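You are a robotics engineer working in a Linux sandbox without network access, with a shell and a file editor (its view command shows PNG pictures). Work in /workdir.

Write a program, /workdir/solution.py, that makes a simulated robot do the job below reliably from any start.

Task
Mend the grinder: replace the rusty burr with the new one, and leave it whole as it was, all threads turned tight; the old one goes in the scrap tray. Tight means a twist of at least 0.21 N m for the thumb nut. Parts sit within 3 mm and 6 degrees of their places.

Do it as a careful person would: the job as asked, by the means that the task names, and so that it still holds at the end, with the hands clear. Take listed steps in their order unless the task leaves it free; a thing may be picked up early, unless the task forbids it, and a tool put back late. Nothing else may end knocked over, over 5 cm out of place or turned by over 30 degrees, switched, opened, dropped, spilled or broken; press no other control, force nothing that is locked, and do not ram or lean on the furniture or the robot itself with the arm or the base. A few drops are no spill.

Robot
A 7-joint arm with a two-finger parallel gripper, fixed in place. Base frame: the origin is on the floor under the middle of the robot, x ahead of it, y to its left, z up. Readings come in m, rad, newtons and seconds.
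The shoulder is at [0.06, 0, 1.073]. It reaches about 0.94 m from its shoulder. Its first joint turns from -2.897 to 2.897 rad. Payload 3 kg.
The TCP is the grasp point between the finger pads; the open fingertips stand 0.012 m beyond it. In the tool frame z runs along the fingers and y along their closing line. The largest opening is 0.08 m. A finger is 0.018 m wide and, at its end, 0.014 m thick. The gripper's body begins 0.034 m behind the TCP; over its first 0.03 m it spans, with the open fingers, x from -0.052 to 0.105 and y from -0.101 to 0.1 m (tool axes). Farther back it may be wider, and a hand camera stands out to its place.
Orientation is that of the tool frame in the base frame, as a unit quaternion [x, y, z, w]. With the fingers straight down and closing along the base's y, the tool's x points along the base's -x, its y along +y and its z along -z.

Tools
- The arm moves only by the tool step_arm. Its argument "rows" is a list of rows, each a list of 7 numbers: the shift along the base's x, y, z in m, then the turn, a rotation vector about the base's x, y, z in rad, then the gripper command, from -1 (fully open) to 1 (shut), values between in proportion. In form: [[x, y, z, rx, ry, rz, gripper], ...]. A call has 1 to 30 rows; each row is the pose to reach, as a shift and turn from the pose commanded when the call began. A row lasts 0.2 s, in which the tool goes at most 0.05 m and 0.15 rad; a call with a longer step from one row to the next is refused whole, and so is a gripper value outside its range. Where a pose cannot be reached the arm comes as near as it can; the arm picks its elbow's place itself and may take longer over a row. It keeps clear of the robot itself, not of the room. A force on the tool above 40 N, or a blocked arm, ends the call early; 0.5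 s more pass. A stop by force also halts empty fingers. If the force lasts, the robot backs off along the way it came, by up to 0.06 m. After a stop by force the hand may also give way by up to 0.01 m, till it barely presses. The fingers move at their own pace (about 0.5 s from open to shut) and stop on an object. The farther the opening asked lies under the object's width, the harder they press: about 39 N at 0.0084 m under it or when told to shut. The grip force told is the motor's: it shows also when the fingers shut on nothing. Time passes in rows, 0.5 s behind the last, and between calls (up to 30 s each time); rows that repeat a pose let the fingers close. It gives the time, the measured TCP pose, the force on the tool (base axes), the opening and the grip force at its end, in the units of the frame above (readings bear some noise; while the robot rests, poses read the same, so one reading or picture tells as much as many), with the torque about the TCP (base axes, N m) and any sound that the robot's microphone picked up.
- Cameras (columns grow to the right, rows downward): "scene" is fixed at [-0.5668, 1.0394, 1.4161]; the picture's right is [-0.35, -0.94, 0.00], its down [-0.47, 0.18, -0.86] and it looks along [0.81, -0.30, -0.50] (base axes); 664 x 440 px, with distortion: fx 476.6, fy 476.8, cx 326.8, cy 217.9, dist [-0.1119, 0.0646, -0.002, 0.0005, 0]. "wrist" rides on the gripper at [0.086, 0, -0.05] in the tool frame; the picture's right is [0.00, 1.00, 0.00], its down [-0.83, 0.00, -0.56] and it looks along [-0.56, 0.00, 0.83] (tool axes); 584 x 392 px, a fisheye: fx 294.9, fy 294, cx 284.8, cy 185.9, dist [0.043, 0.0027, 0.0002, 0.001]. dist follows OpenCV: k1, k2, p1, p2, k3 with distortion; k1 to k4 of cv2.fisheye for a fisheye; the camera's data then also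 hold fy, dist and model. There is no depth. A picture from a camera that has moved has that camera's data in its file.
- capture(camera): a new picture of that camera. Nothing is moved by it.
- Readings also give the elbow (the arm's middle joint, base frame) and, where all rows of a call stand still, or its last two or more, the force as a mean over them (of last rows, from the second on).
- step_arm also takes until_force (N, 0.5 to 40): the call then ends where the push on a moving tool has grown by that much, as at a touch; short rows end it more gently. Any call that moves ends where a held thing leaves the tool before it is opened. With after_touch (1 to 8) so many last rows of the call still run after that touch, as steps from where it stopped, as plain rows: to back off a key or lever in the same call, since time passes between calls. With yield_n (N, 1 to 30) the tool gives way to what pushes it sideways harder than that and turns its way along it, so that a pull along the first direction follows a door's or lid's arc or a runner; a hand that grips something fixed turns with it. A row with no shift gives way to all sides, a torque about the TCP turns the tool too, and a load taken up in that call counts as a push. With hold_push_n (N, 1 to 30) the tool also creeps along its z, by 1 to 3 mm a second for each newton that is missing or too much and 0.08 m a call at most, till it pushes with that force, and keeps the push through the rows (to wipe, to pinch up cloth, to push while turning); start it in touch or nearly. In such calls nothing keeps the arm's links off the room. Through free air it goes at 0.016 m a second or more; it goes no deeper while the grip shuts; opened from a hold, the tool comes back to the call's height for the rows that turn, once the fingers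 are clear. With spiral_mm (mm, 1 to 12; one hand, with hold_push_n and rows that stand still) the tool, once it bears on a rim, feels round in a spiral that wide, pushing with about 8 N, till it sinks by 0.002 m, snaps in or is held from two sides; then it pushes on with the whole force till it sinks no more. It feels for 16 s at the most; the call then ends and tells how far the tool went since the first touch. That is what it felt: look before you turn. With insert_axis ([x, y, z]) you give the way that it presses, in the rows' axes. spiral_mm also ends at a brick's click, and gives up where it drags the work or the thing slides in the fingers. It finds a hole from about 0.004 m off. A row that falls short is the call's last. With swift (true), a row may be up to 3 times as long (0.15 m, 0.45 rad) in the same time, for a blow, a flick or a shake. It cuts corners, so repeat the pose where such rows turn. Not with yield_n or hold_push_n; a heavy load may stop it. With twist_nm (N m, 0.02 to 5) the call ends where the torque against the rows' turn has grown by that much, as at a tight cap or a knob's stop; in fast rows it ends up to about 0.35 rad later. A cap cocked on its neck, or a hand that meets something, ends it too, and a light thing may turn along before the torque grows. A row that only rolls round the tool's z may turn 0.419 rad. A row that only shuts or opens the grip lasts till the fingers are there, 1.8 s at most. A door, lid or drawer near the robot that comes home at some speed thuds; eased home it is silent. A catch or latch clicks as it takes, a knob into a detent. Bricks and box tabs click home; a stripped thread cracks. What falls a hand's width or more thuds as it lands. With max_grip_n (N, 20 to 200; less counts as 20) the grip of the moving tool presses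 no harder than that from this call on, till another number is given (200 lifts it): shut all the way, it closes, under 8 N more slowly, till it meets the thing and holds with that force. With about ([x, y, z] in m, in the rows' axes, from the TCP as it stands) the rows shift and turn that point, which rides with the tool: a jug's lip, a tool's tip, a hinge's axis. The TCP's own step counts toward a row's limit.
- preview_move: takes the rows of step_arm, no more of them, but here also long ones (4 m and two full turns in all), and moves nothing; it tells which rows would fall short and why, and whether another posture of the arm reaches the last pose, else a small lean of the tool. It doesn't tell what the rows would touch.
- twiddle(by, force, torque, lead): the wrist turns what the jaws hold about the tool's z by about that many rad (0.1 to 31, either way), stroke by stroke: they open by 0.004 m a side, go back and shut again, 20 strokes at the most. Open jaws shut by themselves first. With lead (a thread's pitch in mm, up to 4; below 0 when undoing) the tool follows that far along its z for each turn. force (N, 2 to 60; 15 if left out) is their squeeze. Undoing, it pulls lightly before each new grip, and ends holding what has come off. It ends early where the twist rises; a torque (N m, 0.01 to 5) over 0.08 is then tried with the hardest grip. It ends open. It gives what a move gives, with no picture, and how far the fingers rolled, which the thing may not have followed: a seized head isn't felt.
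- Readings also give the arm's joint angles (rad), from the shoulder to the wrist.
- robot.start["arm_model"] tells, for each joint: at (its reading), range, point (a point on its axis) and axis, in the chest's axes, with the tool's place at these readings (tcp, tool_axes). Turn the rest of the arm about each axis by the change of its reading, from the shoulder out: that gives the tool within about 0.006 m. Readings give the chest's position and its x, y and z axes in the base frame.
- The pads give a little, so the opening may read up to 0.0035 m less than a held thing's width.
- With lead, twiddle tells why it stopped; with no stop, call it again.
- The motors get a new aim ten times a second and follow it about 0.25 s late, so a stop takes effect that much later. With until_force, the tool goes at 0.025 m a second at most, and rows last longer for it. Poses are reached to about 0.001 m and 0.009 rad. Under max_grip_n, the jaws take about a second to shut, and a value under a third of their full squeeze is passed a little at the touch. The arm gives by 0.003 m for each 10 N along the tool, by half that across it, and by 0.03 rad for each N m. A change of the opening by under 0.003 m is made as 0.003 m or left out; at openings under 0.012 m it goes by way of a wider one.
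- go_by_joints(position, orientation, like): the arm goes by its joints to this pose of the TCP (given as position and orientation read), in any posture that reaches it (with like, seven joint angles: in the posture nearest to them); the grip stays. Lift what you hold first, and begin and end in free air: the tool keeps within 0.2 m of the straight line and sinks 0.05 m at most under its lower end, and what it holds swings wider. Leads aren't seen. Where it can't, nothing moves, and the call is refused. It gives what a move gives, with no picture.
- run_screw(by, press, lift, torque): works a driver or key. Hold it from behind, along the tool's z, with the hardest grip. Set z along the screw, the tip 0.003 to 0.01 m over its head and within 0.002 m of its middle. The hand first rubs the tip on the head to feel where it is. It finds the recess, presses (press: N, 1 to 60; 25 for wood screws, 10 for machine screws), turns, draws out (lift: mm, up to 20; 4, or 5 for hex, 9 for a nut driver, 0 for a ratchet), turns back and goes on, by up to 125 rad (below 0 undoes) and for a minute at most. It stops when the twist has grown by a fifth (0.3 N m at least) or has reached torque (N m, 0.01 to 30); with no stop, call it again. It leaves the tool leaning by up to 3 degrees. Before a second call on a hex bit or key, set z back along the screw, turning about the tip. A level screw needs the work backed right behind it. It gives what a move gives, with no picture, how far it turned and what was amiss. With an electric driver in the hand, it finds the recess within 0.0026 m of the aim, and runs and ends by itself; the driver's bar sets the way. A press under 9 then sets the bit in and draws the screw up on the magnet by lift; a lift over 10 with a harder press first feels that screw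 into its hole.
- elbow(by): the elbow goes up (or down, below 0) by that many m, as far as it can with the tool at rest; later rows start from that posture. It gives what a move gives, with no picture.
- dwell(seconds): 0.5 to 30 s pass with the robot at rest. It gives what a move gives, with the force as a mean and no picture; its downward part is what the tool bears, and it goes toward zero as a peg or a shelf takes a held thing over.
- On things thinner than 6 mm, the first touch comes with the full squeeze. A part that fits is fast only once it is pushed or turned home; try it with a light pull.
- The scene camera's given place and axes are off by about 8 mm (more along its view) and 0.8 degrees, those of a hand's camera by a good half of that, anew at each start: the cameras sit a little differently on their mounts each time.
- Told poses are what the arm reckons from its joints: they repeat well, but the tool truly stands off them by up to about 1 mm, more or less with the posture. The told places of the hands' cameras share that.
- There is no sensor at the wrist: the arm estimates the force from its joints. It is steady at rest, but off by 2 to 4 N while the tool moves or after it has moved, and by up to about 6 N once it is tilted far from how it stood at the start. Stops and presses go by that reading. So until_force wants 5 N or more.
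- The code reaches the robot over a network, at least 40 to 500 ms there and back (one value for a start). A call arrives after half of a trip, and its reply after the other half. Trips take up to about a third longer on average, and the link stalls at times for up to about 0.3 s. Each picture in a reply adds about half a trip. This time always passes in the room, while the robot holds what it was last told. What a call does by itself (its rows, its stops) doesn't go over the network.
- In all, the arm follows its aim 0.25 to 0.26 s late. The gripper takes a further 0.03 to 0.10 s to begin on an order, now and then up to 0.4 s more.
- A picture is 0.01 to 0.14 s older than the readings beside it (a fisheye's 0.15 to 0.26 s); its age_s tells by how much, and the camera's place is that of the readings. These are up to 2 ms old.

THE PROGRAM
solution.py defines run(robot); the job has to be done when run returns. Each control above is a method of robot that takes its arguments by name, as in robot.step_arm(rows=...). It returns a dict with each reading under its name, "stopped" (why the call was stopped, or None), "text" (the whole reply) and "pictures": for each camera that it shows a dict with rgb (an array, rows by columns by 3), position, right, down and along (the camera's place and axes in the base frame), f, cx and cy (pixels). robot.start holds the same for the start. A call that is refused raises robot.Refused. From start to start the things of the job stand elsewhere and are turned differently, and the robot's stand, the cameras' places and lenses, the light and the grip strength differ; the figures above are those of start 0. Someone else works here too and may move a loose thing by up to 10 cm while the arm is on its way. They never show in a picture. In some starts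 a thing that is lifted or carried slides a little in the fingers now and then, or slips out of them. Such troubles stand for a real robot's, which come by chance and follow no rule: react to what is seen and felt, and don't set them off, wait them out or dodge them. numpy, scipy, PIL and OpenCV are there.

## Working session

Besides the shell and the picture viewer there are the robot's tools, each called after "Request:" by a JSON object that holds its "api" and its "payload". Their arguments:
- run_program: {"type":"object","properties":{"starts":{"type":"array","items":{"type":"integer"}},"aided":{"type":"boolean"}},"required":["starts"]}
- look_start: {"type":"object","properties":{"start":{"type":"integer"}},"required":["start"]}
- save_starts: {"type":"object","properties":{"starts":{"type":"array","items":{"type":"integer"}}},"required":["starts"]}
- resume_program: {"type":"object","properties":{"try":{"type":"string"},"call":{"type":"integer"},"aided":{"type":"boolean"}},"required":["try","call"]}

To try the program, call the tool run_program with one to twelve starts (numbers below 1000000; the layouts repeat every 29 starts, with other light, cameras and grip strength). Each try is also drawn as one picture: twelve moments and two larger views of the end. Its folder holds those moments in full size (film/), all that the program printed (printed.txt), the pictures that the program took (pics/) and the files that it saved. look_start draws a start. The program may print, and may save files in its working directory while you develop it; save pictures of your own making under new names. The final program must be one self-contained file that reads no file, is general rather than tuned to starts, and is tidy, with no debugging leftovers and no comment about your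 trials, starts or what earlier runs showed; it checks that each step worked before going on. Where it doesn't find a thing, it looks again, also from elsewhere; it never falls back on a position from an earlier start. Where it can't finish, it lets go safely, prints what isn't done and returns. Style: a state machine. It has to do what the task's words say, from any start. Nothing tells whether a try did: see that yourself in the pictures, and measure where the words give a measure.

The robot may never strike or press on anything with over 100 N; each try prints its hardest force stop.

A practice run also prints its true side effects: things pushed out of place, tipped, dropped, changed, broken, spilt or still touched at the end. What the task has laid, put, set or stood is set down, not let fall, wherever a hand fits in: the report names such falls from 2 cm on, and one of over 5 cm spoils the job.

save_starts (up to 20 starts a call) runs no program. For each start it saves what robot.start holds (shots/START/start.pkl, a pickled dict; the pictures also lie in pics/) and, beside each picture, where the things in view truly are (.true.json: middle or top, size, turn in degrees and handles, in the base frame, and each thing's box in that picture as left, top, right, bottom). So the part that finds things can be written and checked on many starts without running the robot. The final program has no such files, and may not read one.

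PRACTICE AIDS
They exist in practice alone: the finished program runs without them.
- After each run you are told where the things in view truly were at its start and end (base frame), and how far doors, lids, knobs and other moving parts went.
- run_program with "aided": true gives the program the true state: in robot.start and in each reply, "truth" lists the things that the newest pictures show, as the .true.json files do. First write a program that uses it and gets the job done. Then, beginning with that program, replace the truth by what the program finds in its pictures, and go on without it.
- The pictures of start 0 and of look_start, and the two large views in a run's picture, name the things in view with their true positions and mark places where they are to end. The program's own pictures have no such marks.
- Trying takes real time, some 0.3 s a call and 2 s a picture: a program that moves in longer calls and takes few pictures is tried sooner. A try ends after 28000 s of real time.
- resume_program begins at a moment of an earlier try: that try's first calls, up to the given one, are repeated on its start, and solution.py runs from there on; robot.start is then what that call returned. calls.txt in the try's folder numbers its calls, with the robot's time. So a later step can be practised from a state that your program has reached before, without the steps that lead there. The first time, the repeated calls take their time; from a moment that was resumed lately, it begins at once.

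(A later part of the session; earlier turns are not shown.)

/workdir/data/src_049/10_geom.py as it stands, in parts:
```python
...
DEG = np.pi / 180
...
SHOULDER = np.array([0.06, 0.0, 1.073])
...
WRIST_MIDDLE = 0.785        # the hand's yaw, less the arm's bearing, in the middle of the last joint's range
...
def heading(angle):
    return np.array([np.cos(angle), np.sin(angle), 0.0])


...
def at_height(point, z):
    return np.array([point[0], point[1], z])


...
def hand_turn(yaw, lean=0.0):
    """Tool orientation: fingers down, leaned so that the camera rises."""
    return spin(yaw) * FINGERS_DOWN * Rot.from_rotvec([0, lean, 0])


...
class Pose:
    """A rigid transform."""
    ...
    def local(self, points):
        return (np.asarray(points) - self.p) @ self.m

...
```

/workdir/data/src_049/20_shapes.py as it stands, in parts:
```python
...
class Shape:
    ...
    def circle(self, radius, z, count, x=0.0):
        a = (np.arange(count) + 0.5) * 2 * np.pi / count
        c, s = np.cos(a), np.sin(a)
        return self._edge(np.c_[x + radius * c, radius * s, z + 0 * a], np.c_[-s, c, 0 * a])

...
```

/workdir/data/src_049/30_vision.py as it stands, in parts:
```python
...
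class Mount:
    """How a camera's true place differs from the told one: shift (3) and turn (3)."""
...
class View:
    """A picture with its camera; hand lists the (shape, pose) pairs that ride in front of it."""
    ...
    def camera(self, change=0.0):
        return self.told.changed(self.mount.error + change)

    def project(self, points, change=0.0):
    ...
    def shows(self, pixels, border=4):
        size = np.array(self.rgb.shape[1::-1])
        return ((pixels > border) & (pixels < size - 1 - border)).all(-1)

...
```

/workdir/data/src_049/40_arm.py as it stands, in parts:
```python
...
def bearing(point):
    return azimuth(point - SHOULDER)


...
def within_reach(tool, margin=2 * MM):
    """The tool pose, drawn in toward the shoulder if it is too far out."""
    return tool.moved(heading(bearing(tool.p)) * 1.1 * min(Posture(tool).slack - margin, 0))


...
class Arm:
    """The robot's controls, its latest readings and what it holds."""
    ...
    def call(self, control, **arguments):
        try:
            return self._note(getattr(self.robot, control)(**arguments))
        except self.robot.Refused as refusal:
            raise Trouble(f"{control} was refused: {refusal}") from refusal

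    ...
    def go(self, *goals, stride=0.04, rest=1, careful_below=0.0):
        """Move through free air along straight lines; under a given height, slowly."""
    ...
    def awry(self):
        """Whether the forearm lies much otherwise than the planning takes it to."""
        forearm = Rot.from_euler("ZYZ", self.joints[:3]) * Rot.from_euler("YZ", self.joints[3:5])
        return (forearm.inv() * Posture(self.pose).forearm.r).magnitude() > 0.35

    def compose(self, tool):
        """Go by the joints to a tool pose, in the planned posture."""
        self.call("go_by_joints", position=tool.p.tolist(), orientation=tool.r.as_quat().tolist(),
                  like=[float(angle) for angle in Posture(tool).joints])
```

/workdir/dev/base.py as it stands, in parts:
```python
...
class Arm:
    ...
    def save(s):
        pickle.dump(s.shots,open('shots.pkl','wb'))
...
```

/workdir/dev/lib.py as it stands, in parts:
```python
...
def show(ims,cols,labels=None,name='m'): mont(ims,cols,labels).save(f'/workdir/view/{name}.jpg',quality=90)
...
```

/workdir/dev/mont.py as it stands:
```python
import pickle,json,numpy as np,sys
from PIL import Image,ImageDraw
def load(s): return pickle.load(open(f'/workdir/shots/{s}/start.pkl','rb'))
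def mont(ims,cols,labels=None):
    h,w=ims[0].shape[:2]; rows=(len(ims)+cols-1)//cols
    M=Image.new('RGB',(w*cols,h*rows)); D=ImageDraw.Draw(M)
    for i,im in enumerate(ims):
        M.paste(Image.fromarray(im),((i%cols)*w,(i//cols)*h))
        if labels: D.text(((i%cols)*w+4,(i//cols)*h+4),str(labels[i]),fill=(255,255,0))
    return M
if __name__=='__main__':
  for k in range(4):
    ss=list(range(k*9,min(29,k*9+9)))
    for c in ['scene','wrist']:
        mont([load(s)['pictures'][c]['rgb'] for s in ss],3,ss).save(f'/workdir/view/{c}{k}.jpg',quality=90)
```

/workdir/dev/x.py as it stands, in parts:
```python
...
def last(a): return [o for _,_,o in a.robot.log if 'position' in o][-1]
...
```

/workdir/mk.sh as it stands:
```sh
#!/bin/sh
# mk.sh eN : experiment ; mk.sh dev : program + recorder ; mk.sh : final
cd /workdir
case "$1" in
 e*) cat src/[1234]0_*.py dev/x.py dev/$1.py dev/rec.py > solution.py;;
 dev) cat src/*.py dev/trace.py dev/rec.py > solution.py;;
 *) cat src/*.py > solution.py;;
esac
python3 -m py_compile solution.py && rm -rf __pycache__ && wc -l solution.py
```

```bash
cd /workdir && cat dev/rec.py; cat dev/trace.py | head -70; cat dev/x.py | head -40
```

```text
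# ---- dev recorder
import pickle as _pk
class _Rec:
    def __init__(s, robot):
        s._r=robot; s.start=robot.start; s.Refused=robot.Refused; s.log=[('start',{},robot.start)]; s.truth={}; s._t(robot.start)
    def _t(s,o):
        for x in o.get('truth') or []: s.truth[x['name']]=x
    def __getattr__(s,n):
        f=getattr(s._r,n)
        def g(**kw):
            try: o=f(**kw)
            except s.Refused as e:
                s.log.append((n,kw,{'refused':str(e)})); raise
            s.log.append((n,kw,o)); s._t(o); return o
        return g
_run=run
def run(robot):
    r=_Rec(robot)
    try: _run(r)
    finally: _pk.dump(r.log,open('log.pkl','wb'))


# ---- dev trace
np.set_printoptions(precision=1,suppress=True,linewidth=200)
_tf=open('trace.txt','w')
_TN={'new burr':('new burr',.015),'rusty burr':('rusty burr',.015),'ring burr':('ring burr',.016),'hopper':('bean hopper',.024),'crank':('grinder crank',.019),'thumb nut':('thumb nut',.009)}
_J=[None]
def _p(*a):
    j=_J[0]; print('#%d'%(len(j.arm.robot.log)-1),*a,file=_tf,flush=True)
def _err(part,pose):
    if pose is None: return 'none'
    t=_J[0].arm.robot.truth.get(_TN[part.name][0]); c=pose([.043*(part.name=='crank'),0,_TN[part.name][1]])
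    s='%s tilt %.1f'%(c*1e3,pose.tilt/DEG)
    return s+(' | err %s tilt %s'%((c-t['centre'])*1e3,t['tilt'])+(' dyaw %.1f'%(wrap(pose.yaw-t['yaw']*DEG)/DEG) if part.keyed else '') if t else '')
_last={}
def _keep(n):
    f=globals()[n]
    def g(*a,**k):
        r=f(*a,**k); _last[n]=r; return r
    globals()[n]=g
for _n in('locate','best_fit','calibrate'): _keep(_n)
def _wrap(c,n,fn):
    f=getattr(c,n)
    def g(s,*a,**k):
        if isinstance(s,Job): _J[0]=s
        try: r=f(s,*a,**k)
        except Trouble as e:
            _p(n,'TROUBLE',e,'%.2f'%_last.get('best_fit',[0])[0]); raise
        m=fn(s,r,*a)
        if m is not None: _p(n,m)
        return r
    setattr(c,n,g)
def _body(s):
    t=s.arm.robot.truth.get('hand grinder body'); b=s.bench.body
    return '%s %.1f'%(b.p*1e3,b.yaw/DEG)+(' | err %s %.1f'%((b.p-t['centre']+UP*.09)*1e3,wrap(b.yaw-t['yaw']*DEG)/DEG) if t else '')
def _t(s): return [o['t'] for _,_,o in s.arm.robot.log if 't' in o][-1]
for _s in State:
    if _s.name not in('DONE','CHOOSE','SURVEY','CALIBRATE'): _wrap(Job,_s.name.lower(),lambda s,r:'== done t %.0f'%_t(s))
_wrap(Job,'survey',lambda s,r:'%.2f '%_last['best_fit'][0]+_body(s))
_wrap(Job,'calibrate',lambda s,r:'%.2f '%_last['calibrate'][0]+_body(s)+' mount %s'%(s.arm.mount.error*1e3))
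_wrap(Hands,'follow_body',lambda s,r,v:'%.2f '%_last['locate'][0]+_body(s))
_wrap(Hands,'follow_part',lambda s,r,p,v:'%s %s %.2f '%(p.name,r,_last['locate'][0])+_err(p,_last['locate'][1]))
_wrap(Hands,'follow_hold',lambda s,r,v:'%s %.2f off %s lean %.1f '%(s.arm.held.name,_last['best_fit'][0],s.arm.pose.r.apply(s.arm.in_hand(UP*s.arm.held.hold)-GRIP_POINT)*1e3,np.arctan2(s.arm.in_hand.axis[0],-s.arm.in_hand.axis[2])/DEG)+_err(s.arm.held,s.arm.pose*s.arm.in_hand).split('tilt',1)[1])
_wrap(Hands,'examine',lambda s,r,p,pl,*a:'%s %.2f '%(p.name,r[0])+_err(p,r[1]))
_wrap(Hands,'inspect_seat',lambda s,r,p,v:'%s %s %.2f amiss %s '%(p.name,r,_last['locate'][0],p.amiss)+_err(p,_last['locate'][1]))
_wrap(Hands,'regain_posture',lambda s,r:'')
_wrap(Hands,'nut_stroke',lambda s,r,y:'%s %.0f proud %.1f'%(int(r),(y-hand_angles(s.arm.pose)[2])/DEG,s.bench.nut.proud*1e3) if abs(y-hand_angles(s.arm.pose)[2]-np.pi)>.05 else None)
_wrap(Hands,'follow_tray',lambda s,r,v:'%.2f'%_last['locate'][0])
_wrap(Hands,'nut_twist',lambda s,r:'%.2f'%r)
_wrap(Hands,'crank_skew',lambda s,r:'%.1f fit %.2f body %.2f '%(r/DEG,_last['best_fit'][0],_last['locate'][0])+_body(s)+' true %s'%[s.arm.robot.truth.get(n,{}).get('yaw') for n in('hand grinder body','grinder crank')])
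_wrap(Hands,'feel_nut_top',lambda s,r:'%.4f'%r)
_wrap(Arm,'feel_for_hole',lambda s,r:'%s'%(s.pose.p*1e3))
_wrap(Arm,'lower',lambda s,r,*a:'%.1f %s'%(r*1e3,s.pose.p*1e3) if s.held else None)
_wrap(Bench,'best_grip',lambda s,r,p:r and '%s w %.0f angles %s'%(p.name,r.width*1e3,hand_angles(r.tool)/DEG))
_wrap(Bench,'parking',lambda s,r,p,*a:'%s cost %.1f'%(p.name,r[0]))
np.set_printoptions(precision=2,suppress=True,linewidth=200)
def last(a): return [o for _,_,o in a.robot.log if 'position' in o][-1]
def st(a,tag,*ns):
    o=last(a)
    print(tag,'#%d'%(len(a.robot.log)-1),a.pose.p*1e3,'q7 %.2f'%a.joints[6],'F',o['wrist_force'],'Tz',o['wrist_torque'][2],'op',o['opening'],(o['stopped'] or '')[:50],o.get('sound') or '',*[(lambda t:t and (t['centre'],t['yaw'],t['tilt']))(a.robot.truth.get(n)) for n in ns])
NB=('thumb nut','hand grinder body')
def P(xy,z,yaw,lean=0): return Pose([xy[0],xy[1],z],hand_turn(yaw,lean))
def hop(a,g,z=0.97): a.go(a.pose.at(z),g.at(z),g)
```

```bash
cd /workdir && ./mk.sh dev
```

```text
2034 solution.py
```

Request:
{"api": "run_program", "payload": {"starts": [115], "aided": true}}

```text
start 115: the program ran to its end; ended at 8 s after 19 calls; force stops 0; side effects: none; picture: runs/051_start115/film.png
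truly, at the start (base frame, m): hand grinder body middle [0.352, 0.741, 0.81], turned 30.0 degrees; new burr middle [0.503, 0.579, 0.743], turned -155.0 degrees; ring burr middle [0.352, 0.741, 0.82], turned 30.0 degrees; bean hopper middle [0.352, 0.741, 0.852], turned 30.0 degrees; grinder crank middle [0.389, 0.763, 0.895], turned 30.0 degrees; thumb nut middle [0.352, 0.741, 0.898], turned 30.0 degrees; rusty burr middle [0.352, 0.741, 0.819], turned 30.0 degrees; mill scrap top [0.082, 0.762, 0.724], turned -63.0 degrees
truly, at the end (base frame, m): hand grinder body middle [0.352, 0.741, 0.81], turned 30.0 degrees; new burr middle [0.503, 0.579, 0.743], turned -155.0 degrees; ring burr middle [0.352, 0.741, 0.82], turned 30.0 degrees; bean hopper middle [0.352, 0.741, 0.852], turned 30.0 degrees; grinder crank middle [0.389, 0.763, 0.895], turned 30.0 degrees; thumb nut middle [0.352, 0.741, 0.898], turned 30.0 degrees; rusty burr middle [0.352, 0.741, 0.819], turned 30.0 degrees; mill scrap top [0.082, 0.762, 0.724], turned -63.0 degrees
survey: the arm did not arrive (out of reach)
recover: go_by_joints was refused: it found no way there; nothing moved
recover: go_by_joints was refused: it found no way there; nothing moved
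recover: go_by_joints was refused: it found no way there; nothing moved
recover: go_by_joints was refused: it found no way there; nothing moved
recover: go_by_joints was refused: it found no way there; nothing moved
recover: go_by_joints was refused: it found no way there; nothing moved
recover: go_by_joints was refused: it found no way there; nothing moved
recover: go_by_joints was refused: it found no way there; nothing moved
recover: go_by_joints was refused: it found no way there; nothing moved
recover: go_by_joints was refused: it found no way there; nothing moved
recover: go_by_joints was refused: it found no way there; nothing moved
recover: go_by_joints was refused: it found no way there; nothing moved
recover: go_by_joints was refused: it found no way there; nothing moved
recover: go_by_joints was refused: it found no way there; nothing moved
recover: go_by_joints was refused: it found no way there; nothing moved
recover: go_by_joints was refused: it found no way there; nothing moved
give up: go_by_joints was refused: it found no way there; nothing moved
not done: fit the new burr, fit the ring burr, fit the hopper, fit the crank, fit the thumb nut, put the rusty burr in the scrap tray, tighten the thumb nut
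```

Request:
{"api": "save_starts", "payload": {"starts": [1000,1001,1002,1003,1004,1005,1006,1007,1008,1009,1010,1011,1012,1013,1014,1015,1016,1017,1018,1019]}}

```text
shots/1000: start.pkl, pics/000_scene.true.json, pics/000_wrist.true.json
shots/1001: start.pkl, pics/000_scene.true.json, pics/000_wrist.true.json
shots/1002: start.pkl, pics/000_scene.true.json, pics/000_wrist.true.json
shots/1003: start.pkl, pics/000_scene.true.json, pics/000_wrist.true.json
shots/1004: start.pkl, pics/000_scene.true.json, pics/000_wrist.true.json
shots/1005: start.pkl, pics/000_scene.true.json, pics/000_wrist.true.json
shots/1006: start.pkl, pics/000_scene.true.json, pics/000_wrist.true.json
shots/1007: start.pkl, pics/000_scene.true.json, pics/000_wrist.true.json
shots/1008: start.pkl, pics/000_scene.true.json, pics/000_wrist.true.json
shots/1009: start.pkl, pics/000_scene.true.json, pics/000_wrist.true.json
shots/1010: start.pkl, pics/000_scene.true.json, pics/000_wrist.true.json
shots/1011: start.pkl, pics/000_scene.true.json, pics/000_wrist.true.json
shots/1012: start.pkl, pics/000_scene.true.json, pics/000_wrist.true.json
shots/1013: start.pkl, pics/000_scene.true.json, pics/000_wrist.true.json
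shots/1014: start.pkl, pics/000_scene.true.json, pics/000_wrist.true.json
shots/1015: start.pkl, pics/000_scene.true.json, pics/000_wrist.true.json
shots/1016: start.pkl, pics/000_scene.true.json, pics/000_wrist.true.json
shots/1017: start.pkl, pics/000_scene.true.json, pics/000_wrist.true.json
shots/1018: start.pkl, pics/000_scene.true.json, pics/000_wrist.true.json
shots/1019: start.pkl, pics/000_scene.true.json, pics/000_wrist.true.json
```

Request:
{"api": "save_starts", "payload": {"starts": [1020,1021,1022,1023,1024,1025,1026,1027,1028,1029,1030,1031,1032,1033,1034,1035,1036,1037,1038,1039]}}

```text
shots/1020: start.pkl, pics/000_scene.true.json, pics/000_wrist.true.json
shots/1021: start.pkl, pics/000_scene.true.json, pics/000_wrist.true.json
shots/1022: start.pkl, pics/000_scene.true.json, pics/000_wrist.true.json
shots/1023: start.pkl, pics/000_scene.true.json, pics/000_wrist.true.json
shots/1024: start.pkl, pics/000_scene.true.json, pics/000_wrist.true.json
shots/1025: start.pkl, pics/000_scene.true.json, pics/000_wrist.true.json
shots/1026: start.pkl, pics/000_scene.true.json, pics/000_wrist.true.json
shots/1027: start.pkl, pics/000_scene.true.json, pics/000_wrist.true.json
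shots/1028: start.pkl, pics/000_scene.true.json, pics/000_wrist.true.json
shots/1029: start.pkl, pics/000_scene.true.json, pics/000_wrist.true.json
shots/1030: start.pkl, pics/000_scene.true.json, pics/000_wrist.true.json
shots/1031: start.pkl, pics/000_scene.true.json, pics/000_wrist.true.json
shots/1032: start.pkl, pics/000_scene.true.json, pics/000_wrist.true.json
shots/1033: start.pkl, pics/000_scene.true.json, pics/000_wrist.true.json
shots/1034: start.pkl, pics/000_scene.true.json, pics/000_wrist.true.json
shots/1035: start.pkl, pics/000_scene.true.json, pics/000_wrist.true.json
shots/1036: start.pkl, pics/000_scene.true.json, pics/000_wrist.true.json
shots/1037: start.pkl, pics/000_scene.true.json, pics/000_wrist.true.json
shots/1038: start.pkl, pics/000_scene.true.json, pics/000_wrist.true.json
shots/1039: start.pkl, pics/000_scene.true.json, pics/000_wrist.true.json
```

Request:
{"api": "save_starts", "payload": {"starts": [1040,1041,1042,1043,1044,1045,1046,1047,1048,1049,1050,1051,1052,1053,1054,1055,1056,1057,1058,1059]}}

```text
shots/1040: start.pkl, pics/000_scene.true.json, pics/000_wrist.true.json
shots/1041: start.pkl, pics/000_scene.true.json, pics/000_wrist.true.json
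shots/1042: start.pkl, pics/000_scene.true.json, pics/000_wrist.true.json
shots/1043: start.pkl, pics/000_scene.true.json, pics/000_wrist.true.json
shots/1044: start.pkl, pics/000_scene.true.json, pics/000_wrist.true.json
shots/1045: start.pkl, pics/000_scene.true.json, pics/000_wrist.true.json
shots/1046: start.pkl, pics/000_scene.true.json, pics/000_wrist.true.json
shots/1047: start.pkl, pics/000_scene.true.json, pics/000_wrist.true.json
shots/1048: start.pkl, pics/000_scene.true.json, pics/000_wrist.true.json
shots/1049: start.pkl, pics/000_scene.true.json, pics/000_wrist.true.json
shots/1050: start.pkl, pics/000_scene.true.json, pics/000_wrist.true.json
shots/1051: start.pkl, pics/000_scene.true.json, pics/000_wrist.true.json
shots/1052: start.pkl, pics/000_scene.true.json, pics/000_wrist.true.json
shots/1053: start.pkl, pics/000_scene.true.json, pics/000_wrist.true.json
shots/1054: start.pkl, pics/000_scene.true.json, pics/000_wrist.true.json
shots/1055: start.pkl, pics/000_scene.true.json, pics/000_wrist.true.json
shots/1056: start.pkl, pics/000_scene.true.json, pics/000_wrist.true.json
shots/1057: start.pkl, pics/000_scene.true.json, pics/000_wrist.true.json
shots/1058: start.pkl, pics/000_scene.true.json, pics/000_wrist.true.json
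shots/1059: start.pkl, pics/000_scene.true.json, pics/000_wrist.true.json
```

```bash
cd /workdir && python3 - <<'E'
import pickle,numpy as np,os,glob
np.set_printoptions(precision=2,suppress=True,linewidth=200)
L=pickle.load(open('runs/051_start115/log.pkl','rb'))
for n,k,o in L[1:4]:
    print(n,{a:(np.array(b)[-1] if a=='rows' else b) for a,b in k.items()},len(k.get('rows',[]))); print(o.get('text',o))
S={}
for s in os.listdir('shots'): S[int(s)]=pickle.load(open(f'shots/{s}/start.pkl','rb'))
rows=[]
for s,d in S.items():
    p=np.array(d['position'])-[.06,0,0]
    rows.append((np.degrees(np.arctan2(p[1],p[0])),s,np.hypot(*p[:2]),p[2],np.array(d['joint angles']),np.array(d['orientation'])))
rows.sort(key=lambda r:r[0])
for r in rows[:8]+rows[-22:]: print('%.0f %d r%.2f z%.2f'%r[:4],r[4],r[5])
print(len(rows),min(r[2] for r in rows),max(r[2] for r in rows),min(r[3] for r in rows),max(r[3] for r in rows), max(abs(r[5][0]) for r in rows))
E
```

```text
step_arm {'rows': array([ 0.12,  0.16, -0.05, -0.26,  0.22,  1.73, -1.  ])} 16
t: 3.8
position: [-0.075, 0.4899, 1.1265]
orientation: [-0.559, 0.823, -0.095, -0.041]
wrist_force: [1.0, 1.1, 0.3]
wrist_torque: [0.04, 0.07, 0.02]
opening: 0.0799
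finger_force: 0.0
joint angles: [-0.082, -1.23, 1.182, 1.824, 0.991, 1.998, -0.129]
elbow: [-0.2202, 0.0993, 1.2079]
out of reach, approached as far as the arm can: row 10 (row 10: the arm would meet the robot's body; short by 0.007 m and 0.052 rad)
joints allow a turn about the tool's z of: [0.349, 0.0]
chest position: [-0.0001, 0.0001, 1.0729]
chest axes: [[1.0, -0.0001, 0.0], [0.0001, 1.0, 0.0], [0.0, 0.0, 1.0]]
go_by_joints {'position': [-0.075, 0.4899, 1.1265], 'orientation': [-0.966786835042057, 0.2555840675577464, 0.0, 0.0], 'like': [1.840736289716805, -0.15501131615184827, 0.0, 2.102269890639076, 0.0022231765780804658, 1.1943278278143916, -0.7900000000000169]} 0
{'refused': 'it found no way there; nothing moved'}
go_by_joints {'position': [-0.075, 0.4899, 1.1265], 'orientation': [-0.966786835042057, 0.2555840675577464, 0.0, 0.0], 'like': [1.840736289716805, -0.15501131615184827, 0.0, 2.102269890639076, 0.0022231765780804658, 1.1943278278143916, -0.7900000000000169]} 0
{'refused': 'it found no way there; nothing moved'}
-44 9 r0.44 z1.07 [ 0.11 -0.47 -0.8   2.4  -0.37  1.12 -0.46] [0. 1. 0. 0.]
-33 1042 r0.42 z1.12 [-0.23 -0.45 -0.3   2.37 -0.14  1.2  -0.45] [0. 1. 0. 0.]
-11 1053 r0.46 z1.13 [-0.15 -0.3  -0.03  2.24 -0.01  1.2  -0.18] [-0.  1.  0.  0.]
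-2 1031 r0.38 z1.09 [ 0.   -0.52 -0.03  2.55 -0.02  1.11 -0.02] [0. 1. 0. 0.]
-2 1002 r0.43 z1.06 [-0.   -0.35 -0.03  2.48 -0.01  1.02 -0.02] [0. 1. 0. 0.]
6 1023 r0.33 z1.13 [ 0.11 -0.72 -0.01  2.56 -0.    1.3   0.1 ] [ 0.  1.  0. -0.]
7 1024 r0.40 z1.12 [ 0.09 -0.47  0.02  2.42  0.01  1.2   0.11] [ 0.  1.  0. -0.]
8 1007 r0.35 z1.06 [ 0.13 -0.61  0.02  2.67  0.01  1.08  0.13] [0. 1. 0. 0.]
91 6 r0.48 z1.11 [ 1.01 -0.28  0.54  2.22  0.15  1.17  1.47] [-0.  1.  0.  0.]
91 1045 r0.48 z1.09 [ 1.03 -0.24  0.54  2.26  0.13  1.09  1.49] [0. 1. 0. 0.]
92 1033 r0.42 z1.13 [ 1.13 -0.47  0.41  2.36  0.2   1.23  1.43] [-0.  1. -0.  0.]
92 1040 r0.44 z1.15 [ 1.08 -0.44  0.45  2.27  0.2   1.27  1.44] [ 0.  1.  0. -0.]
92 1037 r0.49 z1.07 [ 1.02 -0.21  0.56  2.28  0.13  1.05  1.51] [0. 1. 0. 0.]
92 7 r0.48 z1.11 [ 0.89 -0.28  0.67  2.21  0.2   1.17  1.46] [ 0.  1.  0. -0.]
95 19 r0.40 z1.09 [ 1.13 -0.53  0.48  2.5   0.26  1.14  1.44] [0. 1. 0. 0.]
96 21 r0.49 z1.11 [ 0.71 -0.34  0.87  2.19  0.28  1.2   1.45] [ 0.  1.  0. -0.]
96 1001 r0.39 z1.14 [ 1.12 -0.59  0.46  2.4   0.26  1.3   1.43] [-0.  1.  0.  0.]
96 26 r0.52 z1.14 [ 0.6  -0.26  0.99  2.03  0.23  1.26  1.5 ] [-0.  1.  0. -0.]
97 1003 r0.41 z1.13 [ 0.97 -0.58  0.61  2.37  0.33  1.28  1.4 ] [0. 1. 0. 0.]
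99 1044 r0.49 z1.06 [ 0.82 -0.24  0.88  2.28  0.21  1.03  1.57] [0. 1. 0. 0.]
99 1058 r0.42 z1.07 [ 1.02 -0.5   0.65  2.48  0.33  1.09  1.46] [0. 1. 0. 0.]
103 1016 r0.51 z1.06 [ 0.51 -0.31  1.22  2.2   0.33  1.08  1.55] [-0.  1.  0.  0.]
108 23 r0.51 z1.14 [ 1.   -0.25  0.81  2.08  0.19  1.24  1.73] [0. 1. 0. 0.]
108 1043 r0.53 z1.09 [ 0.97 -0.09  0.9   2.1   0.08  1.1   1.83] [0. 1. 0. 0.]
110 18 r0.41 z1.13 [ 1.68 -0.48  0.21  2.38  0.1   1.24  1.83] [0. 1. 0. 0.]
111 1029 r0.50 z1.07 [ 1.43 -0.15  0.5   2.21  0.08  1.06  1.88] [-0.  1.  0.  0.]
112 1022 r0.49 z1.10 [ 1.45 -0.22  0.48  2.21  0.11  1.13  1.87] [0. 1. 0. 0.]
115 1032 r0.51 z1.10 [ 1.64 -0.15  0.34  2.16  0.06  1.12  1.96] [0. 1. 0. 0.]
120 115 r0.44 z1.16 [ 1.02 -0.65  0.85  2.21  0.48  1.41  1.68] [0. 1. 0. 0.]
122 1011 r0.44 z1.16 [ 1.11 -0.61  0.82  2.21  0.44  1.39  1.75] [-0.  1. -0.  0.]
92 0.3317065721386901 0.5468297907027379 1.0524 1.1613 0.003
```

```bash
cd /workdir && cat > dev/e90.py <<'E'
def J(a,tag): print(tag,np.array(a.joints),a.awry(),[l for l in last(a)['text'].splitlines() if 'reach' in l or 'elbow' in l])
def T(a,tag,f):
    try: f(); J(a,tag); return True
    except Trouble as e: print(tag,e); J(a,tag)
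def run(robot):
    a=Arm(robot); J(a,'start')
    T(a,'elbow',lambda:a.call('elbow',by=0.3))
    T(a,'elbow',lambda:a.call('elbow',by=0.3))
    T(a,'compose',lambda:a.compose(within_reach(Pose(a.pose.p, hand_turn(bearing(a.pose.p) + WRIST_MIDDLE)), 0.06)))
E
./mk.sh e90
```

```text
755 solution.py
```

Request:
{"api": "resume_program", "payload": {"try": "051_start115", "call": 1, "aided": true}}

```text
start 115: the program ran to its end; ended at 6 s after 3 calls; force stops 0; side effects: none; picture: runs/055_start115/film.png
truly, at the start (base frame, m): hand grinder body middle [0.352, 0.741, 0.81], turned 30.0 degrees; new burr middle [0.503, 0.579, 0.743], turned -155.0 degrees; ring burr middle [0.352, 0.741, 0.82], turned 30.0 degrees; bean hopper middle [0.352, 0.741, 0.852], turned 30.0 degrees; grinder crank middle [0.389, 0.763, 0.895], turned 30.0 degrees; thumb nut middle [0.352, 0.741, 0.898], turned 30.0 degrees; rusty burr middle [0.352, 0.741, 0.819], turned 30.0 degrees; mill scrap top [0.082, 0.762, 0.724], turned -63.0 degrees
truly, at the end (base frame, m): hand grinder body middle [0.352, 0.741, 0.81], turned 30.0 degrees; new burr middle [0.503, 0.579, 0.743], turned -155.0 degrees; ring burr middle [0.352, 0.741, 0.82], turned 30.0 degrees; bean hopper middle [0.352, 0.741, 0.852], turned 30.0 degrees; grinder crank middle [0.389, 0.763, 0.895], turned 30.0 degrees; thumb nut middle [0.352, 0.741, 0.898], turned 30.0 degrees; rusty burr middle [0.352, 0.741, 0.819], turned 30.0 degrees; mill scrap top [0.082, 0.762, 0.724], turned -63.0 degrees
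start [-0.08 -1.23  1.18  1.82  0.99  2.   -0.13] True ['elbow: [-0.2202, 0.0993, 1.2079]', "out of reach, approached as far as the arm can: row 10 (row 10: the arm would meet the robot's body; short by 0.007 m and 0.052 rad)"]
elbow [-0.08 -1.23  1.18  1.82  0.99  2.   -0.13] True ['elbow: [-0.2202, 0.0993, 1.2079]', 'out of reach, approached as far as the arm can: row 1']
elbow [-0.08 -1.23  1.18  1.82  0.99  2.   -0.13] True ['elbow: [-0.2202, 0.0993, 1.2079]', 'out of reach, approached as far as the arm can: row 1']
compose go_by_joints was refused: it found no way there; nothing moved
compose [-0.08 -1.23  1.18  1.82  0.99  2.   -0.13] True ['elbow: [-0.2202, 0.0993, 1.2079]', 'out of reach, approached as far as the arm can: row 1']
```

Request:
{"api": "run_program", "payload": {"starts": [115,1016], "aided": true}}

```text
start 115: the program ran to its end; ended at 2 s after 3 calls; force stops 0; side effects: none; picture: runs/056_start115/film.png
truly, at the start (base frame, m): hand grinder body middle [0.352, 0.741, 0.81], turned 30.0 degrees; new burr middle [0.503, 0.579, 0.743], turned -155.0 degrees; ring burr middle [0.352, 0.741, 0.82], turned 30.0 degrees; bean hopper middle [0.352, 0.741, 0.852], turned 30.0 degrees; grinder crank middle [0.389, 0.763, 0.895], turned 30.0 degrees; thumb nut middle [0.352, 0.741, 0.898], turned 30.0 degrees; rusty burr middle [0.352, 0.741, 0.819], turned 30.0 degrees; mill scrap top [0.082, 0.762, 0.724], turned -63.0 degrees
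truly, at the end (base frame, m): hand grinder body middle [0.352, 0.741, 0.81], turned 30.0 degrees; new burr middle [0.503, 0.579, 0.743], turned -155.0 degrees; ring burr middle [0.352, 0.741, 0.82], turned 30.0 degrees; bean hopper middle [0.352, 0.741, 0.852], turned 30.0 degrees; grinder crank middle [0.389, 0.763, 0.895], turned 30.0 degrees; thumb nut middle [0.352, 0.741, 0.898], turned 30.0 degrees; rusty burr middle [0.352, 0.741, 0.819], turned 30.0 degrees; mill scrap top [0.082, 0.762, 0.724], turned -63.0 degrees
start [ 1.02 -0.65  0.85  2.21  0.48  1.41  1.68] True ['elbow: [-0.0701, -0.0938, 1.3569]']
elbow [ 1.02 -0.65  0.85  2.21  0.48  1.41  1.68] True ['elbow: [-0.0701, -0.0938, 1.3569]', 'out of reach, approached as far as the arm can: row 1']
elbow [ 1.02 -0.65  0.85  2.21  0.48  1.41  1.68] True ['elbow: [-0.0701, -0.0938, 1.3569]', 'out of reach, approached as far as the arm can: row 1']
compose go_by_joints was refused: it found no way there; nothing moved
compose [ 1.02 -0.65  0.85  2.21  0.48  1.41  1.68] True ['elbow: [-0.0701, -0.0938, 1.3569]', 'out of reach, approached as far as the arm can: row 1']

start 1016: the program ran to its end; ended at 6 s after 3 calls; force stops 0; side effects: none; picture: runs/056_start1016/film.png
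truly, at the start (base frame, m): hand grinder body middle [0.311, 0.595, 0.81], turned -77.0 degrees; new burr middle [0.412, 0.451, 0.743], turned -91.0 degrees; ring burr middle [0.311, 0.595, 0.82], turned -77.0 degrees; bean hopper middle [0.311, 0.595, 0.852], turned -77.0 degrees; grinder crank middle [0.32, 0.553, 0.895], turned -77.0 degrees; thumb nut middle [0.311, 0.595, 0.898], turned -77.0 degrees; mill scrap top [0.139, 0.73, 0.724], turned -47.0 degrees
truly, at the end (base frame, m): hand grinder body middle [0.311, 0.595, 0.81], turned -77.0 degrees; new burr middle [0.412, 0.451, 0.743], turned -91.0 degrees; ring burr middle [0.311, 0.595, 0.82], turned -77.0 degrees; bean hopper middle [0.311, 0.595, 0.852], turned -77.0 degrees; grinder crank middle [0.32, 0.553, 0.895], turned -77.0 degrees; thumb nut middle [0.311, 0.595, 0.898], turned -77.0 degrees; mill scrap top [0.139, 0.73, 0.724], turned -47.0 degrees
start [ 0.51 -0.31  1.22  2.2   0.33  1.08  1.55] False ['elbow: [-0.0389, 0.034, 1.3832]']
elbow [ 0.61 -0.25  1.14  2.2   0.26  1.06  1.61] False ['elbow: [-0.0189, 0.036, 1.388]', 'out of reach, approached as far as the arm can: row 1']
elbow [ 0.89 -0.16  0.88  2.21  0.14  1.04  1.7 ] False ['elbow: [0.0118, 0.0419, 1.3929]', 'out of reach, approached as far as the arm can: row 1']
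compose [ 1.64 -0.1   0.16  2.21  0.02  1.03 -0.8 ] False ['elbow: [0.0429, 0.0488, 1.3949]']
```

```bash
cd /workdir && cat > dev/e90.py <<'E'
def J(a,tag): print(tag,np.array(a.joints),a.awry(),[l[-70:] for l in last(a)['text'].splitlines() if 'reach' in l or 'elbow' in l])
def T(a,tag,f):
    try: f(); J(a,tag); return True
    except Trouble as e: print(tag,str(e)[:30]); J(a,tag) if 'refused' not in str(e) else 0
def PP(r,b,z,yaw): return Pose(at_height(SHOULDER+r*heading(b*DEG),z),hand_turn(yaw*DEG))
def run(robot):
    a=Arm(robot); J(a,'start')
    for r,b,z,y in ((.55,100,1.11,100),(.55,70,1.11,70),(.6,70,1.11,0),(.55,40,1.11,40)):
        if T(a,f'compose {r} {b} {y}',lambda:a.compose(PP(r,b,z,y))): return
    b=bearing(a.pose.p)-0.5
    T(a,'out',lambda:a.go(Pose(at_height(SHOULDER+.6*heading(b),1.11),a.pose.r)))
    T(a,'compose',lambda:a.compose(within_reach(Pose(a.pose.p, hand_turn(bearing(a.pose.p) + WRIST_MIDDLE)), 0.06)))
E
./mk.sh e90
```

```text
758 solution.py
```

Request:
{"api": "resume_program", "payload": {"try": "051_start115", "call": 1, "aided": true}}

```text
start 115: the program ran to its end; ended at 5 s after 6 calls; force stops 0; side effects: none; picture: runs/057_start115/film.png
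truly, at the start (base frame, m): hand grinder body middle [0.352, 0.741, 0.81], turned 30.0 degrees; new burr middle [0.503, 0.579, 0.743], turned -155.0 degrees; ring burr middle [0.352, 0.741, 0.82], turned 30.0 degrees; bean hopper middle [0.352, 0.741, 0.852], turned 30.0 degrees; grinder crank middle [0.389, 0.763, 0.895], turned 30.0 degrees; thumb nut middle [0.352, 0.741, 0.898], turned 30.0 degrees; rusty burr middle [0.352, 0.741, 0.819], turned 30.0 degrees; mill scrap top [0.082, 0.762, 0.724], turned -63.0 degrees
truly, at the end (base frame, m): hand grinder body middle [0.352, 0.741, 0.81], turned 30.0 degrees; new burr middle [0.503, 0.579, 0.743], turned -155.0 degrees; ring burr middle [0.352, 0.741, 0.82], turned 30.0 degrees; bean hopper middle [0.352, 0.741, 0.852], turned 30.0 degrees; grinder crank middle [0.389, 0.763, 0.895], turned 30.0 degrees; thumb nut middle [0.352, 0.741, 0.898], turned 30.0 degrees; rusty burr middle [0.352, 0.741, 0.819], turned 30.0 degrees; mill scrap top [0.082, 0.762, 0.724], turned -63.0 degrees
start [-0.08 -1.23  1.18  1.82  0.99  2.   -0.13] True ['elbow: [-0.2202, 0.0993, 1.2079]', ": the arm would meet the robot's body; short by 0.007 m and 0.052 rad)"]
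compose 0.55 100 100 go_by_joints was refused: it f
compose 0.55 70 70 go_by_joints was refused: it f
compose 0.6 70 0 go_by_joints was refused: it f
compose 0.55 40 40 go_by_joints was refused: it f
out the arm did not arrive (out of
out [-0.08 -1.23  1.18  1.82  0.99  2.   -0.13] True ['elbow: [-0.2202, 0.0993, 1.2079]', " 1: the arm would meet the robot's body; short by 0.036 m and 0.0 rad)"]
compose go_by_joints was refused: it f
```

Request:
{"api": "run_program", "payload": {"starts": [115], "aided": true}}

```text
start 115: the program ran to its end; ended at 4 s after 6 calls; force stops 0; side effects: none; picture: runs/058_start115/film.png
truly, at the start (base frame, m): hand grinder body middle [0.352, 0.741, 0.81], turned 30.0 degrees; new burr middle [0.503, 0.579, 0.743], turned -155.0 degrees; ring burr middle [0.352, 0.741, 0.82], turned 30.0 degrees; bean hopper middle [0.352, 0.741, 0.852], turned 30.0 degrees; grinder crank middle [0.389, 0.763, 0.895], turned 30.0 degrees; thumb nut middle [0.352, 0.741, 0.898], turned 30.0 degrees; rusty burr middle [0.352, 0.741, 0.819], turned 30.0 degrees; mill scrap top [0.082, 0.762, 0.724], turned -63.0 degrees
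truly, at the end (base frame, m): hand grinder body middle [0.352, 0.741, 0.81], turned 30.0 degrees; new burr middle [0.503, 0.579, 0.743], turned -155.0 degrees; ring burr middle [0.352, 0.741, 0.82], turned 30.0 degrees; bean hopper middle [0.352, 0.741, 0.852], turned 30.0 degrees; grinder crank middle [0.389, 0.763, 0.895], turned 30.0 degrees; thumb nut middle [0.352, 0.741, 0.898], turned 30.0 degrees; rusty burr middle [0.352, 0.741, 0.819], turned 30.0 degrees; mill scrap top [0.082, 0.762, 0.724], turned -63.0 degrees
start [ 1.02 -0.65  0.85  2.21  0.48  1.41  1.68] True ['elbow: [-0.0701, -0.0938, 1.3569]']
compose 0.55 100 100 go_by_joints was refused: it f
compose 0.55 70 70 go_by_joints was refused: it f
compose 0.6 70 0 go_by_joints was refused: it f
compose 0.55 40 40 go_by_joints was refused: it f
out the arm did not arrive (out of
out [-0.12 -1.34  1.1   1.94  1.17  1.91  0.96] True ['elbow: [-0.2289, 0.1079, 1.181]', " 5: the arm would meet the robot's body; short by 0.007 m and 0.0 rad)"]
compose go_by_joints was refused: it f
```

```bash
cd /workdir && python3 - <<'E'
import pickle,numpy as np
from PIL import Image
ims=[]
for s in (115,1011,1016,0,18,9):
    d=pickle.load(open(f'shots/{s}/start.pkl','rb')); p=d['pictures']['scene']; print(s,np.round(p['position'],2),np.round(p['along'],2))
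    ims.append(Image.fromarray(np.array(p['rgb'])[...,:3].astype('uint8')).resize((600,400)))
W=Image.new('RGB',(1800,800))
for i,m in enumerate(ims): W.paste(m,(600*(i%3),400*(i//3)))
W.save('view/s.png')
E
```

```text
115 [ 0.37 -0.05  1.99] [-0.23  0.55 -0.81]
1011 [0.41 0.23 1.61] [-0.47  0.42 -0.77]
1016 [-0.58  1.07  1.49] [ 0.74 -0.3  -0.6 ]
0 [-0.57  1.04  1.42] [ 0.81 -0.3  -0.5 ]
18 [-0.47  0.78  1.75] [ 0.66 -0.05 -0.75]
9 [-0.43  1.34  1.77] [ 0.6  -0.64 -0.47]
```

View /workdir/view/s.png

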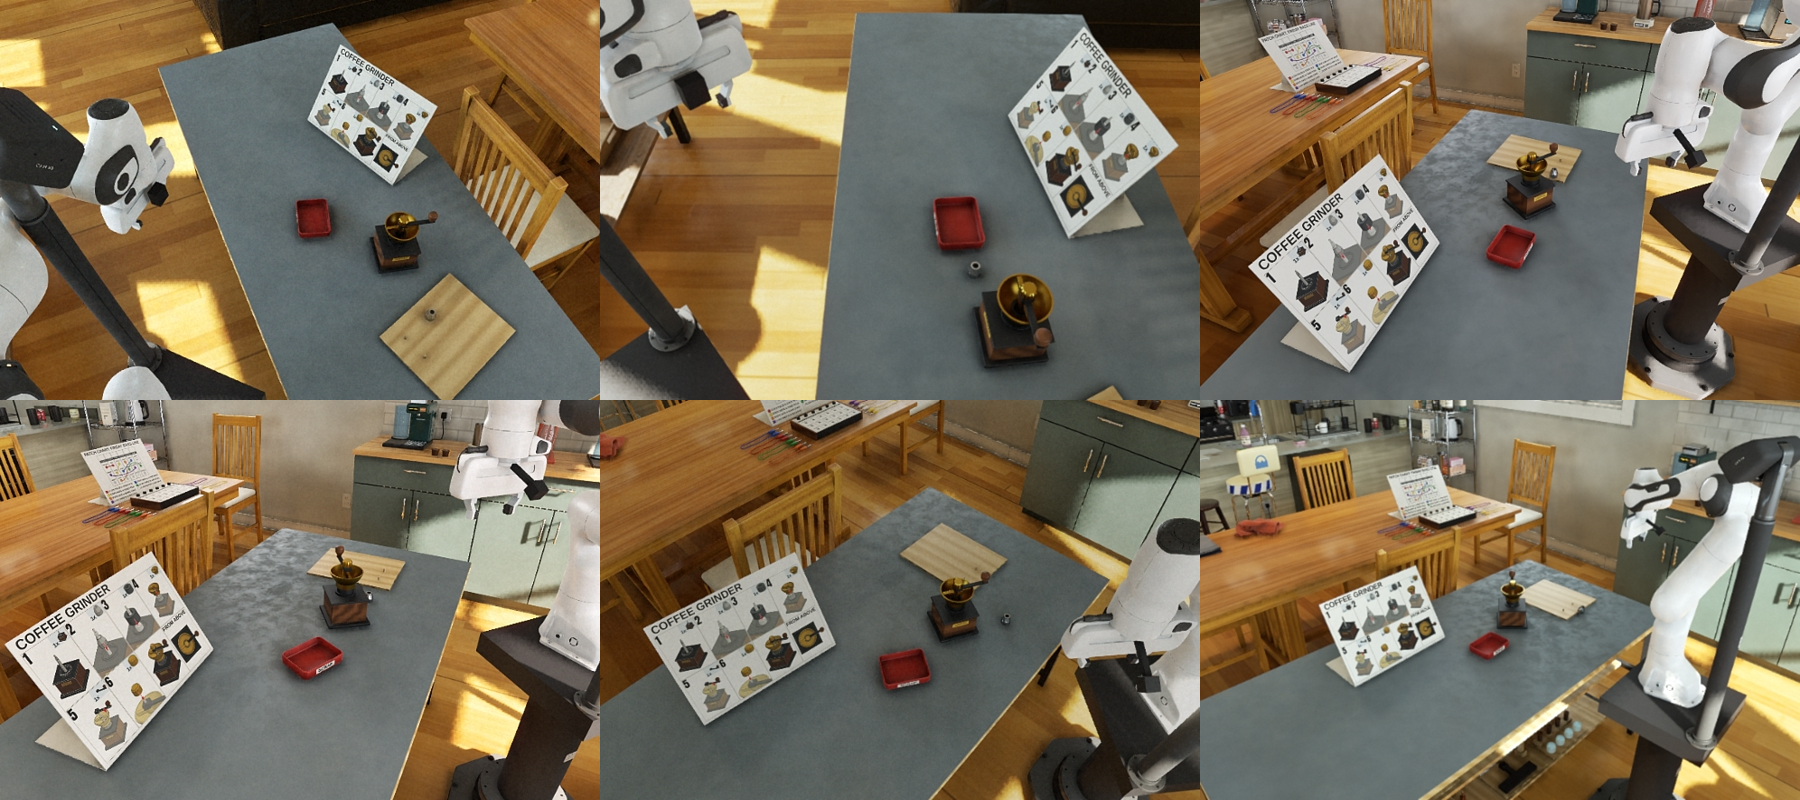

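```bash
cd /workdir && cat dev/lib.py | head -40; python3 - <<'E'
import pickle,numpy as np,cv2
np.set_printoptions(precision=3,suppress=True)
def ray(s,u,v):
    p=pickle.load(open(f'shots/{s}/start.pkl','rb'))['pictures']['scene']; h,w=np.array(p['rgb']).shape[:2]
    K=np.array([[p['f'],0,p['cx']],[0,p.get('fy',p['f']),p['cy']],[0,0,1]])
    pt=np.array([[[u*w/600,v*h/400]]],float)
    if p.get('model')=='fisheye': x,y=cv2.fisheye.undistortPoints(pt,K,np.array(p['dist']))[0,0]
    else: x,y=cv2.undistortPoints(pt,K,np.array(p.get('dist',[0]*5),float))[0,0]
    return np.array(p['position']),x*np.array(p['right'])+y*np.array(p['down'])+np.array(p['along'])
for s,u,v,z in ((115,147,357,.74),(1011,70,330,.74),(1016,547,268,.74),(9,520,333,.74),(0,597,290,.74),(9,478,290,.74),(1016,545,215,.74)):
    o,d=ray(s,u,v); print(s,o+d*(z-o[2])/d[2])
for s,u,v in ((115,30,205),(115,30,130),(9,562,120),(9,585,50),(9,525,70)):
    o,d=ray(s,u,v); print(s,[o+d*(z-o[2])/d[2] for z in (1.3,1.4,1.5,1.6)])
E
```

```text
import glob,pickle,sys,time
sys.path.insert(0,'/workdir/dev')
from mont import mont
for f in sorted(glob.glob('/workdir/src/*.py')): exec(compile(open(f).read(),f,'exec'))
np.set_printoptions(precision=2,suppress=True,linewidth=170)
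def loadshots(f,mount=None):
    S=pickle.load(open(f,'rb')); mount=mount or Mount(); V=[]
    for s in S:
        w=s['pic']['model']=='fisheye'
        v=View(s['pic'],mount if w else Mount(),[(hand_shape(s['op']),Pose(s['p'],Rot.from_quat(s['q'])))] if w else []); v.tag=s['tag']; v.truth=s.get('truth'); v.s=s; V.append(v)
    return V,mount
def overlay(v,items,size=480,half=None,centre=None,gamma=0.75):
    px=np.vstack([v.edge_points(s,p,[x for x in items if x[0] is not s])[1] for s,p in items])
    if centre is None: c=(px.max(0)+px.min(0))/2 if len(px) else np.array([292,196.])
    else: c=v.project(np.array(centre))
    half=half or (np.ptp(px,axis=0).max()/2+10 if len(px) else 196); k=size/2/half
    M=np.array([[k,0,size/2-k*c[0]],[0,k,size/2-k*c[1]]])
    im=cv2.warpAffine((255*(v.rgb/255)**gamma).astype(np.uint8),M,(size,size),flags=cv2.INTER_CUBIC)
    for u in px*k+M[:,2]: cv2.circle(im,(int(u[0]*4),int(u[1]*4)),5,(0,255,255),-1,cv2.LINE_AA,2)
    return im
def show(ims,cols,labels=None,name='m'): mont(ims,cols,labels).save(f'/workdir/view/{name}.jpg',quality=90)
class Lazy(dict):
    def __getitem__(s,i):
        x=dict.__getitem__(s,i)
        if isinstance(x,tuple): v=View(*x[:3]); v.truth=x[3]; s[i]=x=v
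        return x
def loadlog(f,mount=None):
    if not f.endswith('.pkl'): f=sorted(glob.glob(f'/workdir/runs/{f}'))[0]+'/log.pkl'
    L=pickle.load(open(f,'rb')); mount=mount or Mount(); V=Lazy(); T={}; last=None
    for i,(n,kw,o) in enumerate(L):
        if 'position' in o: last=o
        for x in o.get('truth') or []: T[x['name']]=x
        p=(o.get('pictures') or {}).get('wrist')
        if p:
            V[i]=(p,mount,[(hand_shape(last['opening']),Pose(last['position'],Rot.from_quat(last['orientation'])))],dict(T))
    return V,mount,T
def tpose(t,h): return Pose([*t['centre'][:2],t['centre'][2]-h/2],spin(t['yaw']*DEG))
import re
def loadrun(run):
    V,m,T=loadlog(run)
115 [-0.147  0.166  0.74 ]
1011 [-0.165  0.153  0.74 ]
1016 [-0.202  0.186  0.74 ]
9 [-0.202  0.088  0.74 ]
0 [-0.135  0.117  0.74 ]
9 [-0.013 -0.021  0.74 ]
1016 [-0.039  0.001  0.74 ]
115 [array([-0.265,  0.215,  1.3  ]), array([-0.173,  0.176,  1.4  ]), array([-0.081,  0.138,  1.5  ]), array([0.011, 0.099, 1.6  ])]
115 [array([-0.396,  0.364,  1.3  ]), array([-0.285,  0.304,  1.4  ]), array([-0.174,  0.243,  1.5  ]), array([-0.063,  0.183,  1.6  ])]
9 [array([-0.081, -0.257,  1.3  ]), array([-0.155,  0.081,  1.4  ]), array([-0.23 ,  0.419,  1.5  ]), array([-0.304,  0.757,  1.6  ])]
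9 [array([ 0.19 , -1.601,  1.3  ]), array([ 0.058, -0.977,  1.4  ]), array([-0.074, -0.354,  1.5  ]), array([-0.206,  0.269,  1.6  ])]
9 [array([ 0.253, -0.866,  1.3  ]), array([ 0.108, -0.399,  1.4  ]), array([-0.038,  0.069,  1.5  ]), array([-0.183,  0.536,  1.6  ])]
```

```bash
cd /workdir && cat > dev/mast.py <<'E'
exec(open('/workdir/dev/lib.py').read())
import os
MAST=np.array([-0.16,0.16])
ims=[];lab=[]
for s in sorted(map(int,os.listdir('/workdir/shots'))):
    p=pickle.load(open(f'/workdir/shots/{s}/start.pkl','rb'))['pictures']['scene']
    v=View(p,Mount(),[])
    pts=np.array([[*MAST,z] for z in np.arange(.7,1.71,.1)])
    loc=v.camera().local(pts); px=v.project(pts)
    ok=v.shows(px)&(loc[:,2]>.1)&(np.hypot(loc[:,0],loc[:,1])<1.2*loc[:,2])
    if ok[8] or ok[7] and s==115:
        im=v.rgb.astype(np.uint8).copy()
        for u,z in zip(px,pts[:,2]): cv2.circle(im,tuple(map(int,u)),2,(255,0,0) if abs(z-1.5)<.01 else (0,255,255),-1)
        for u in v.project(np.array([[MAST[0]+d,MAST[1],1.5] for d in(.05,.1,.15,.2)])): cv2.circle(im,tuple(map(int,u)),2,(255,255,0),-1)
        ims.append(cv2.resize(im,(600,400))); lab.append(str(s))
print(lab); show(ims[:6],3,lab[:6])
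E
python3 dev/mast.py
```

```text
['9', '20', '21', '115', '1000']
```

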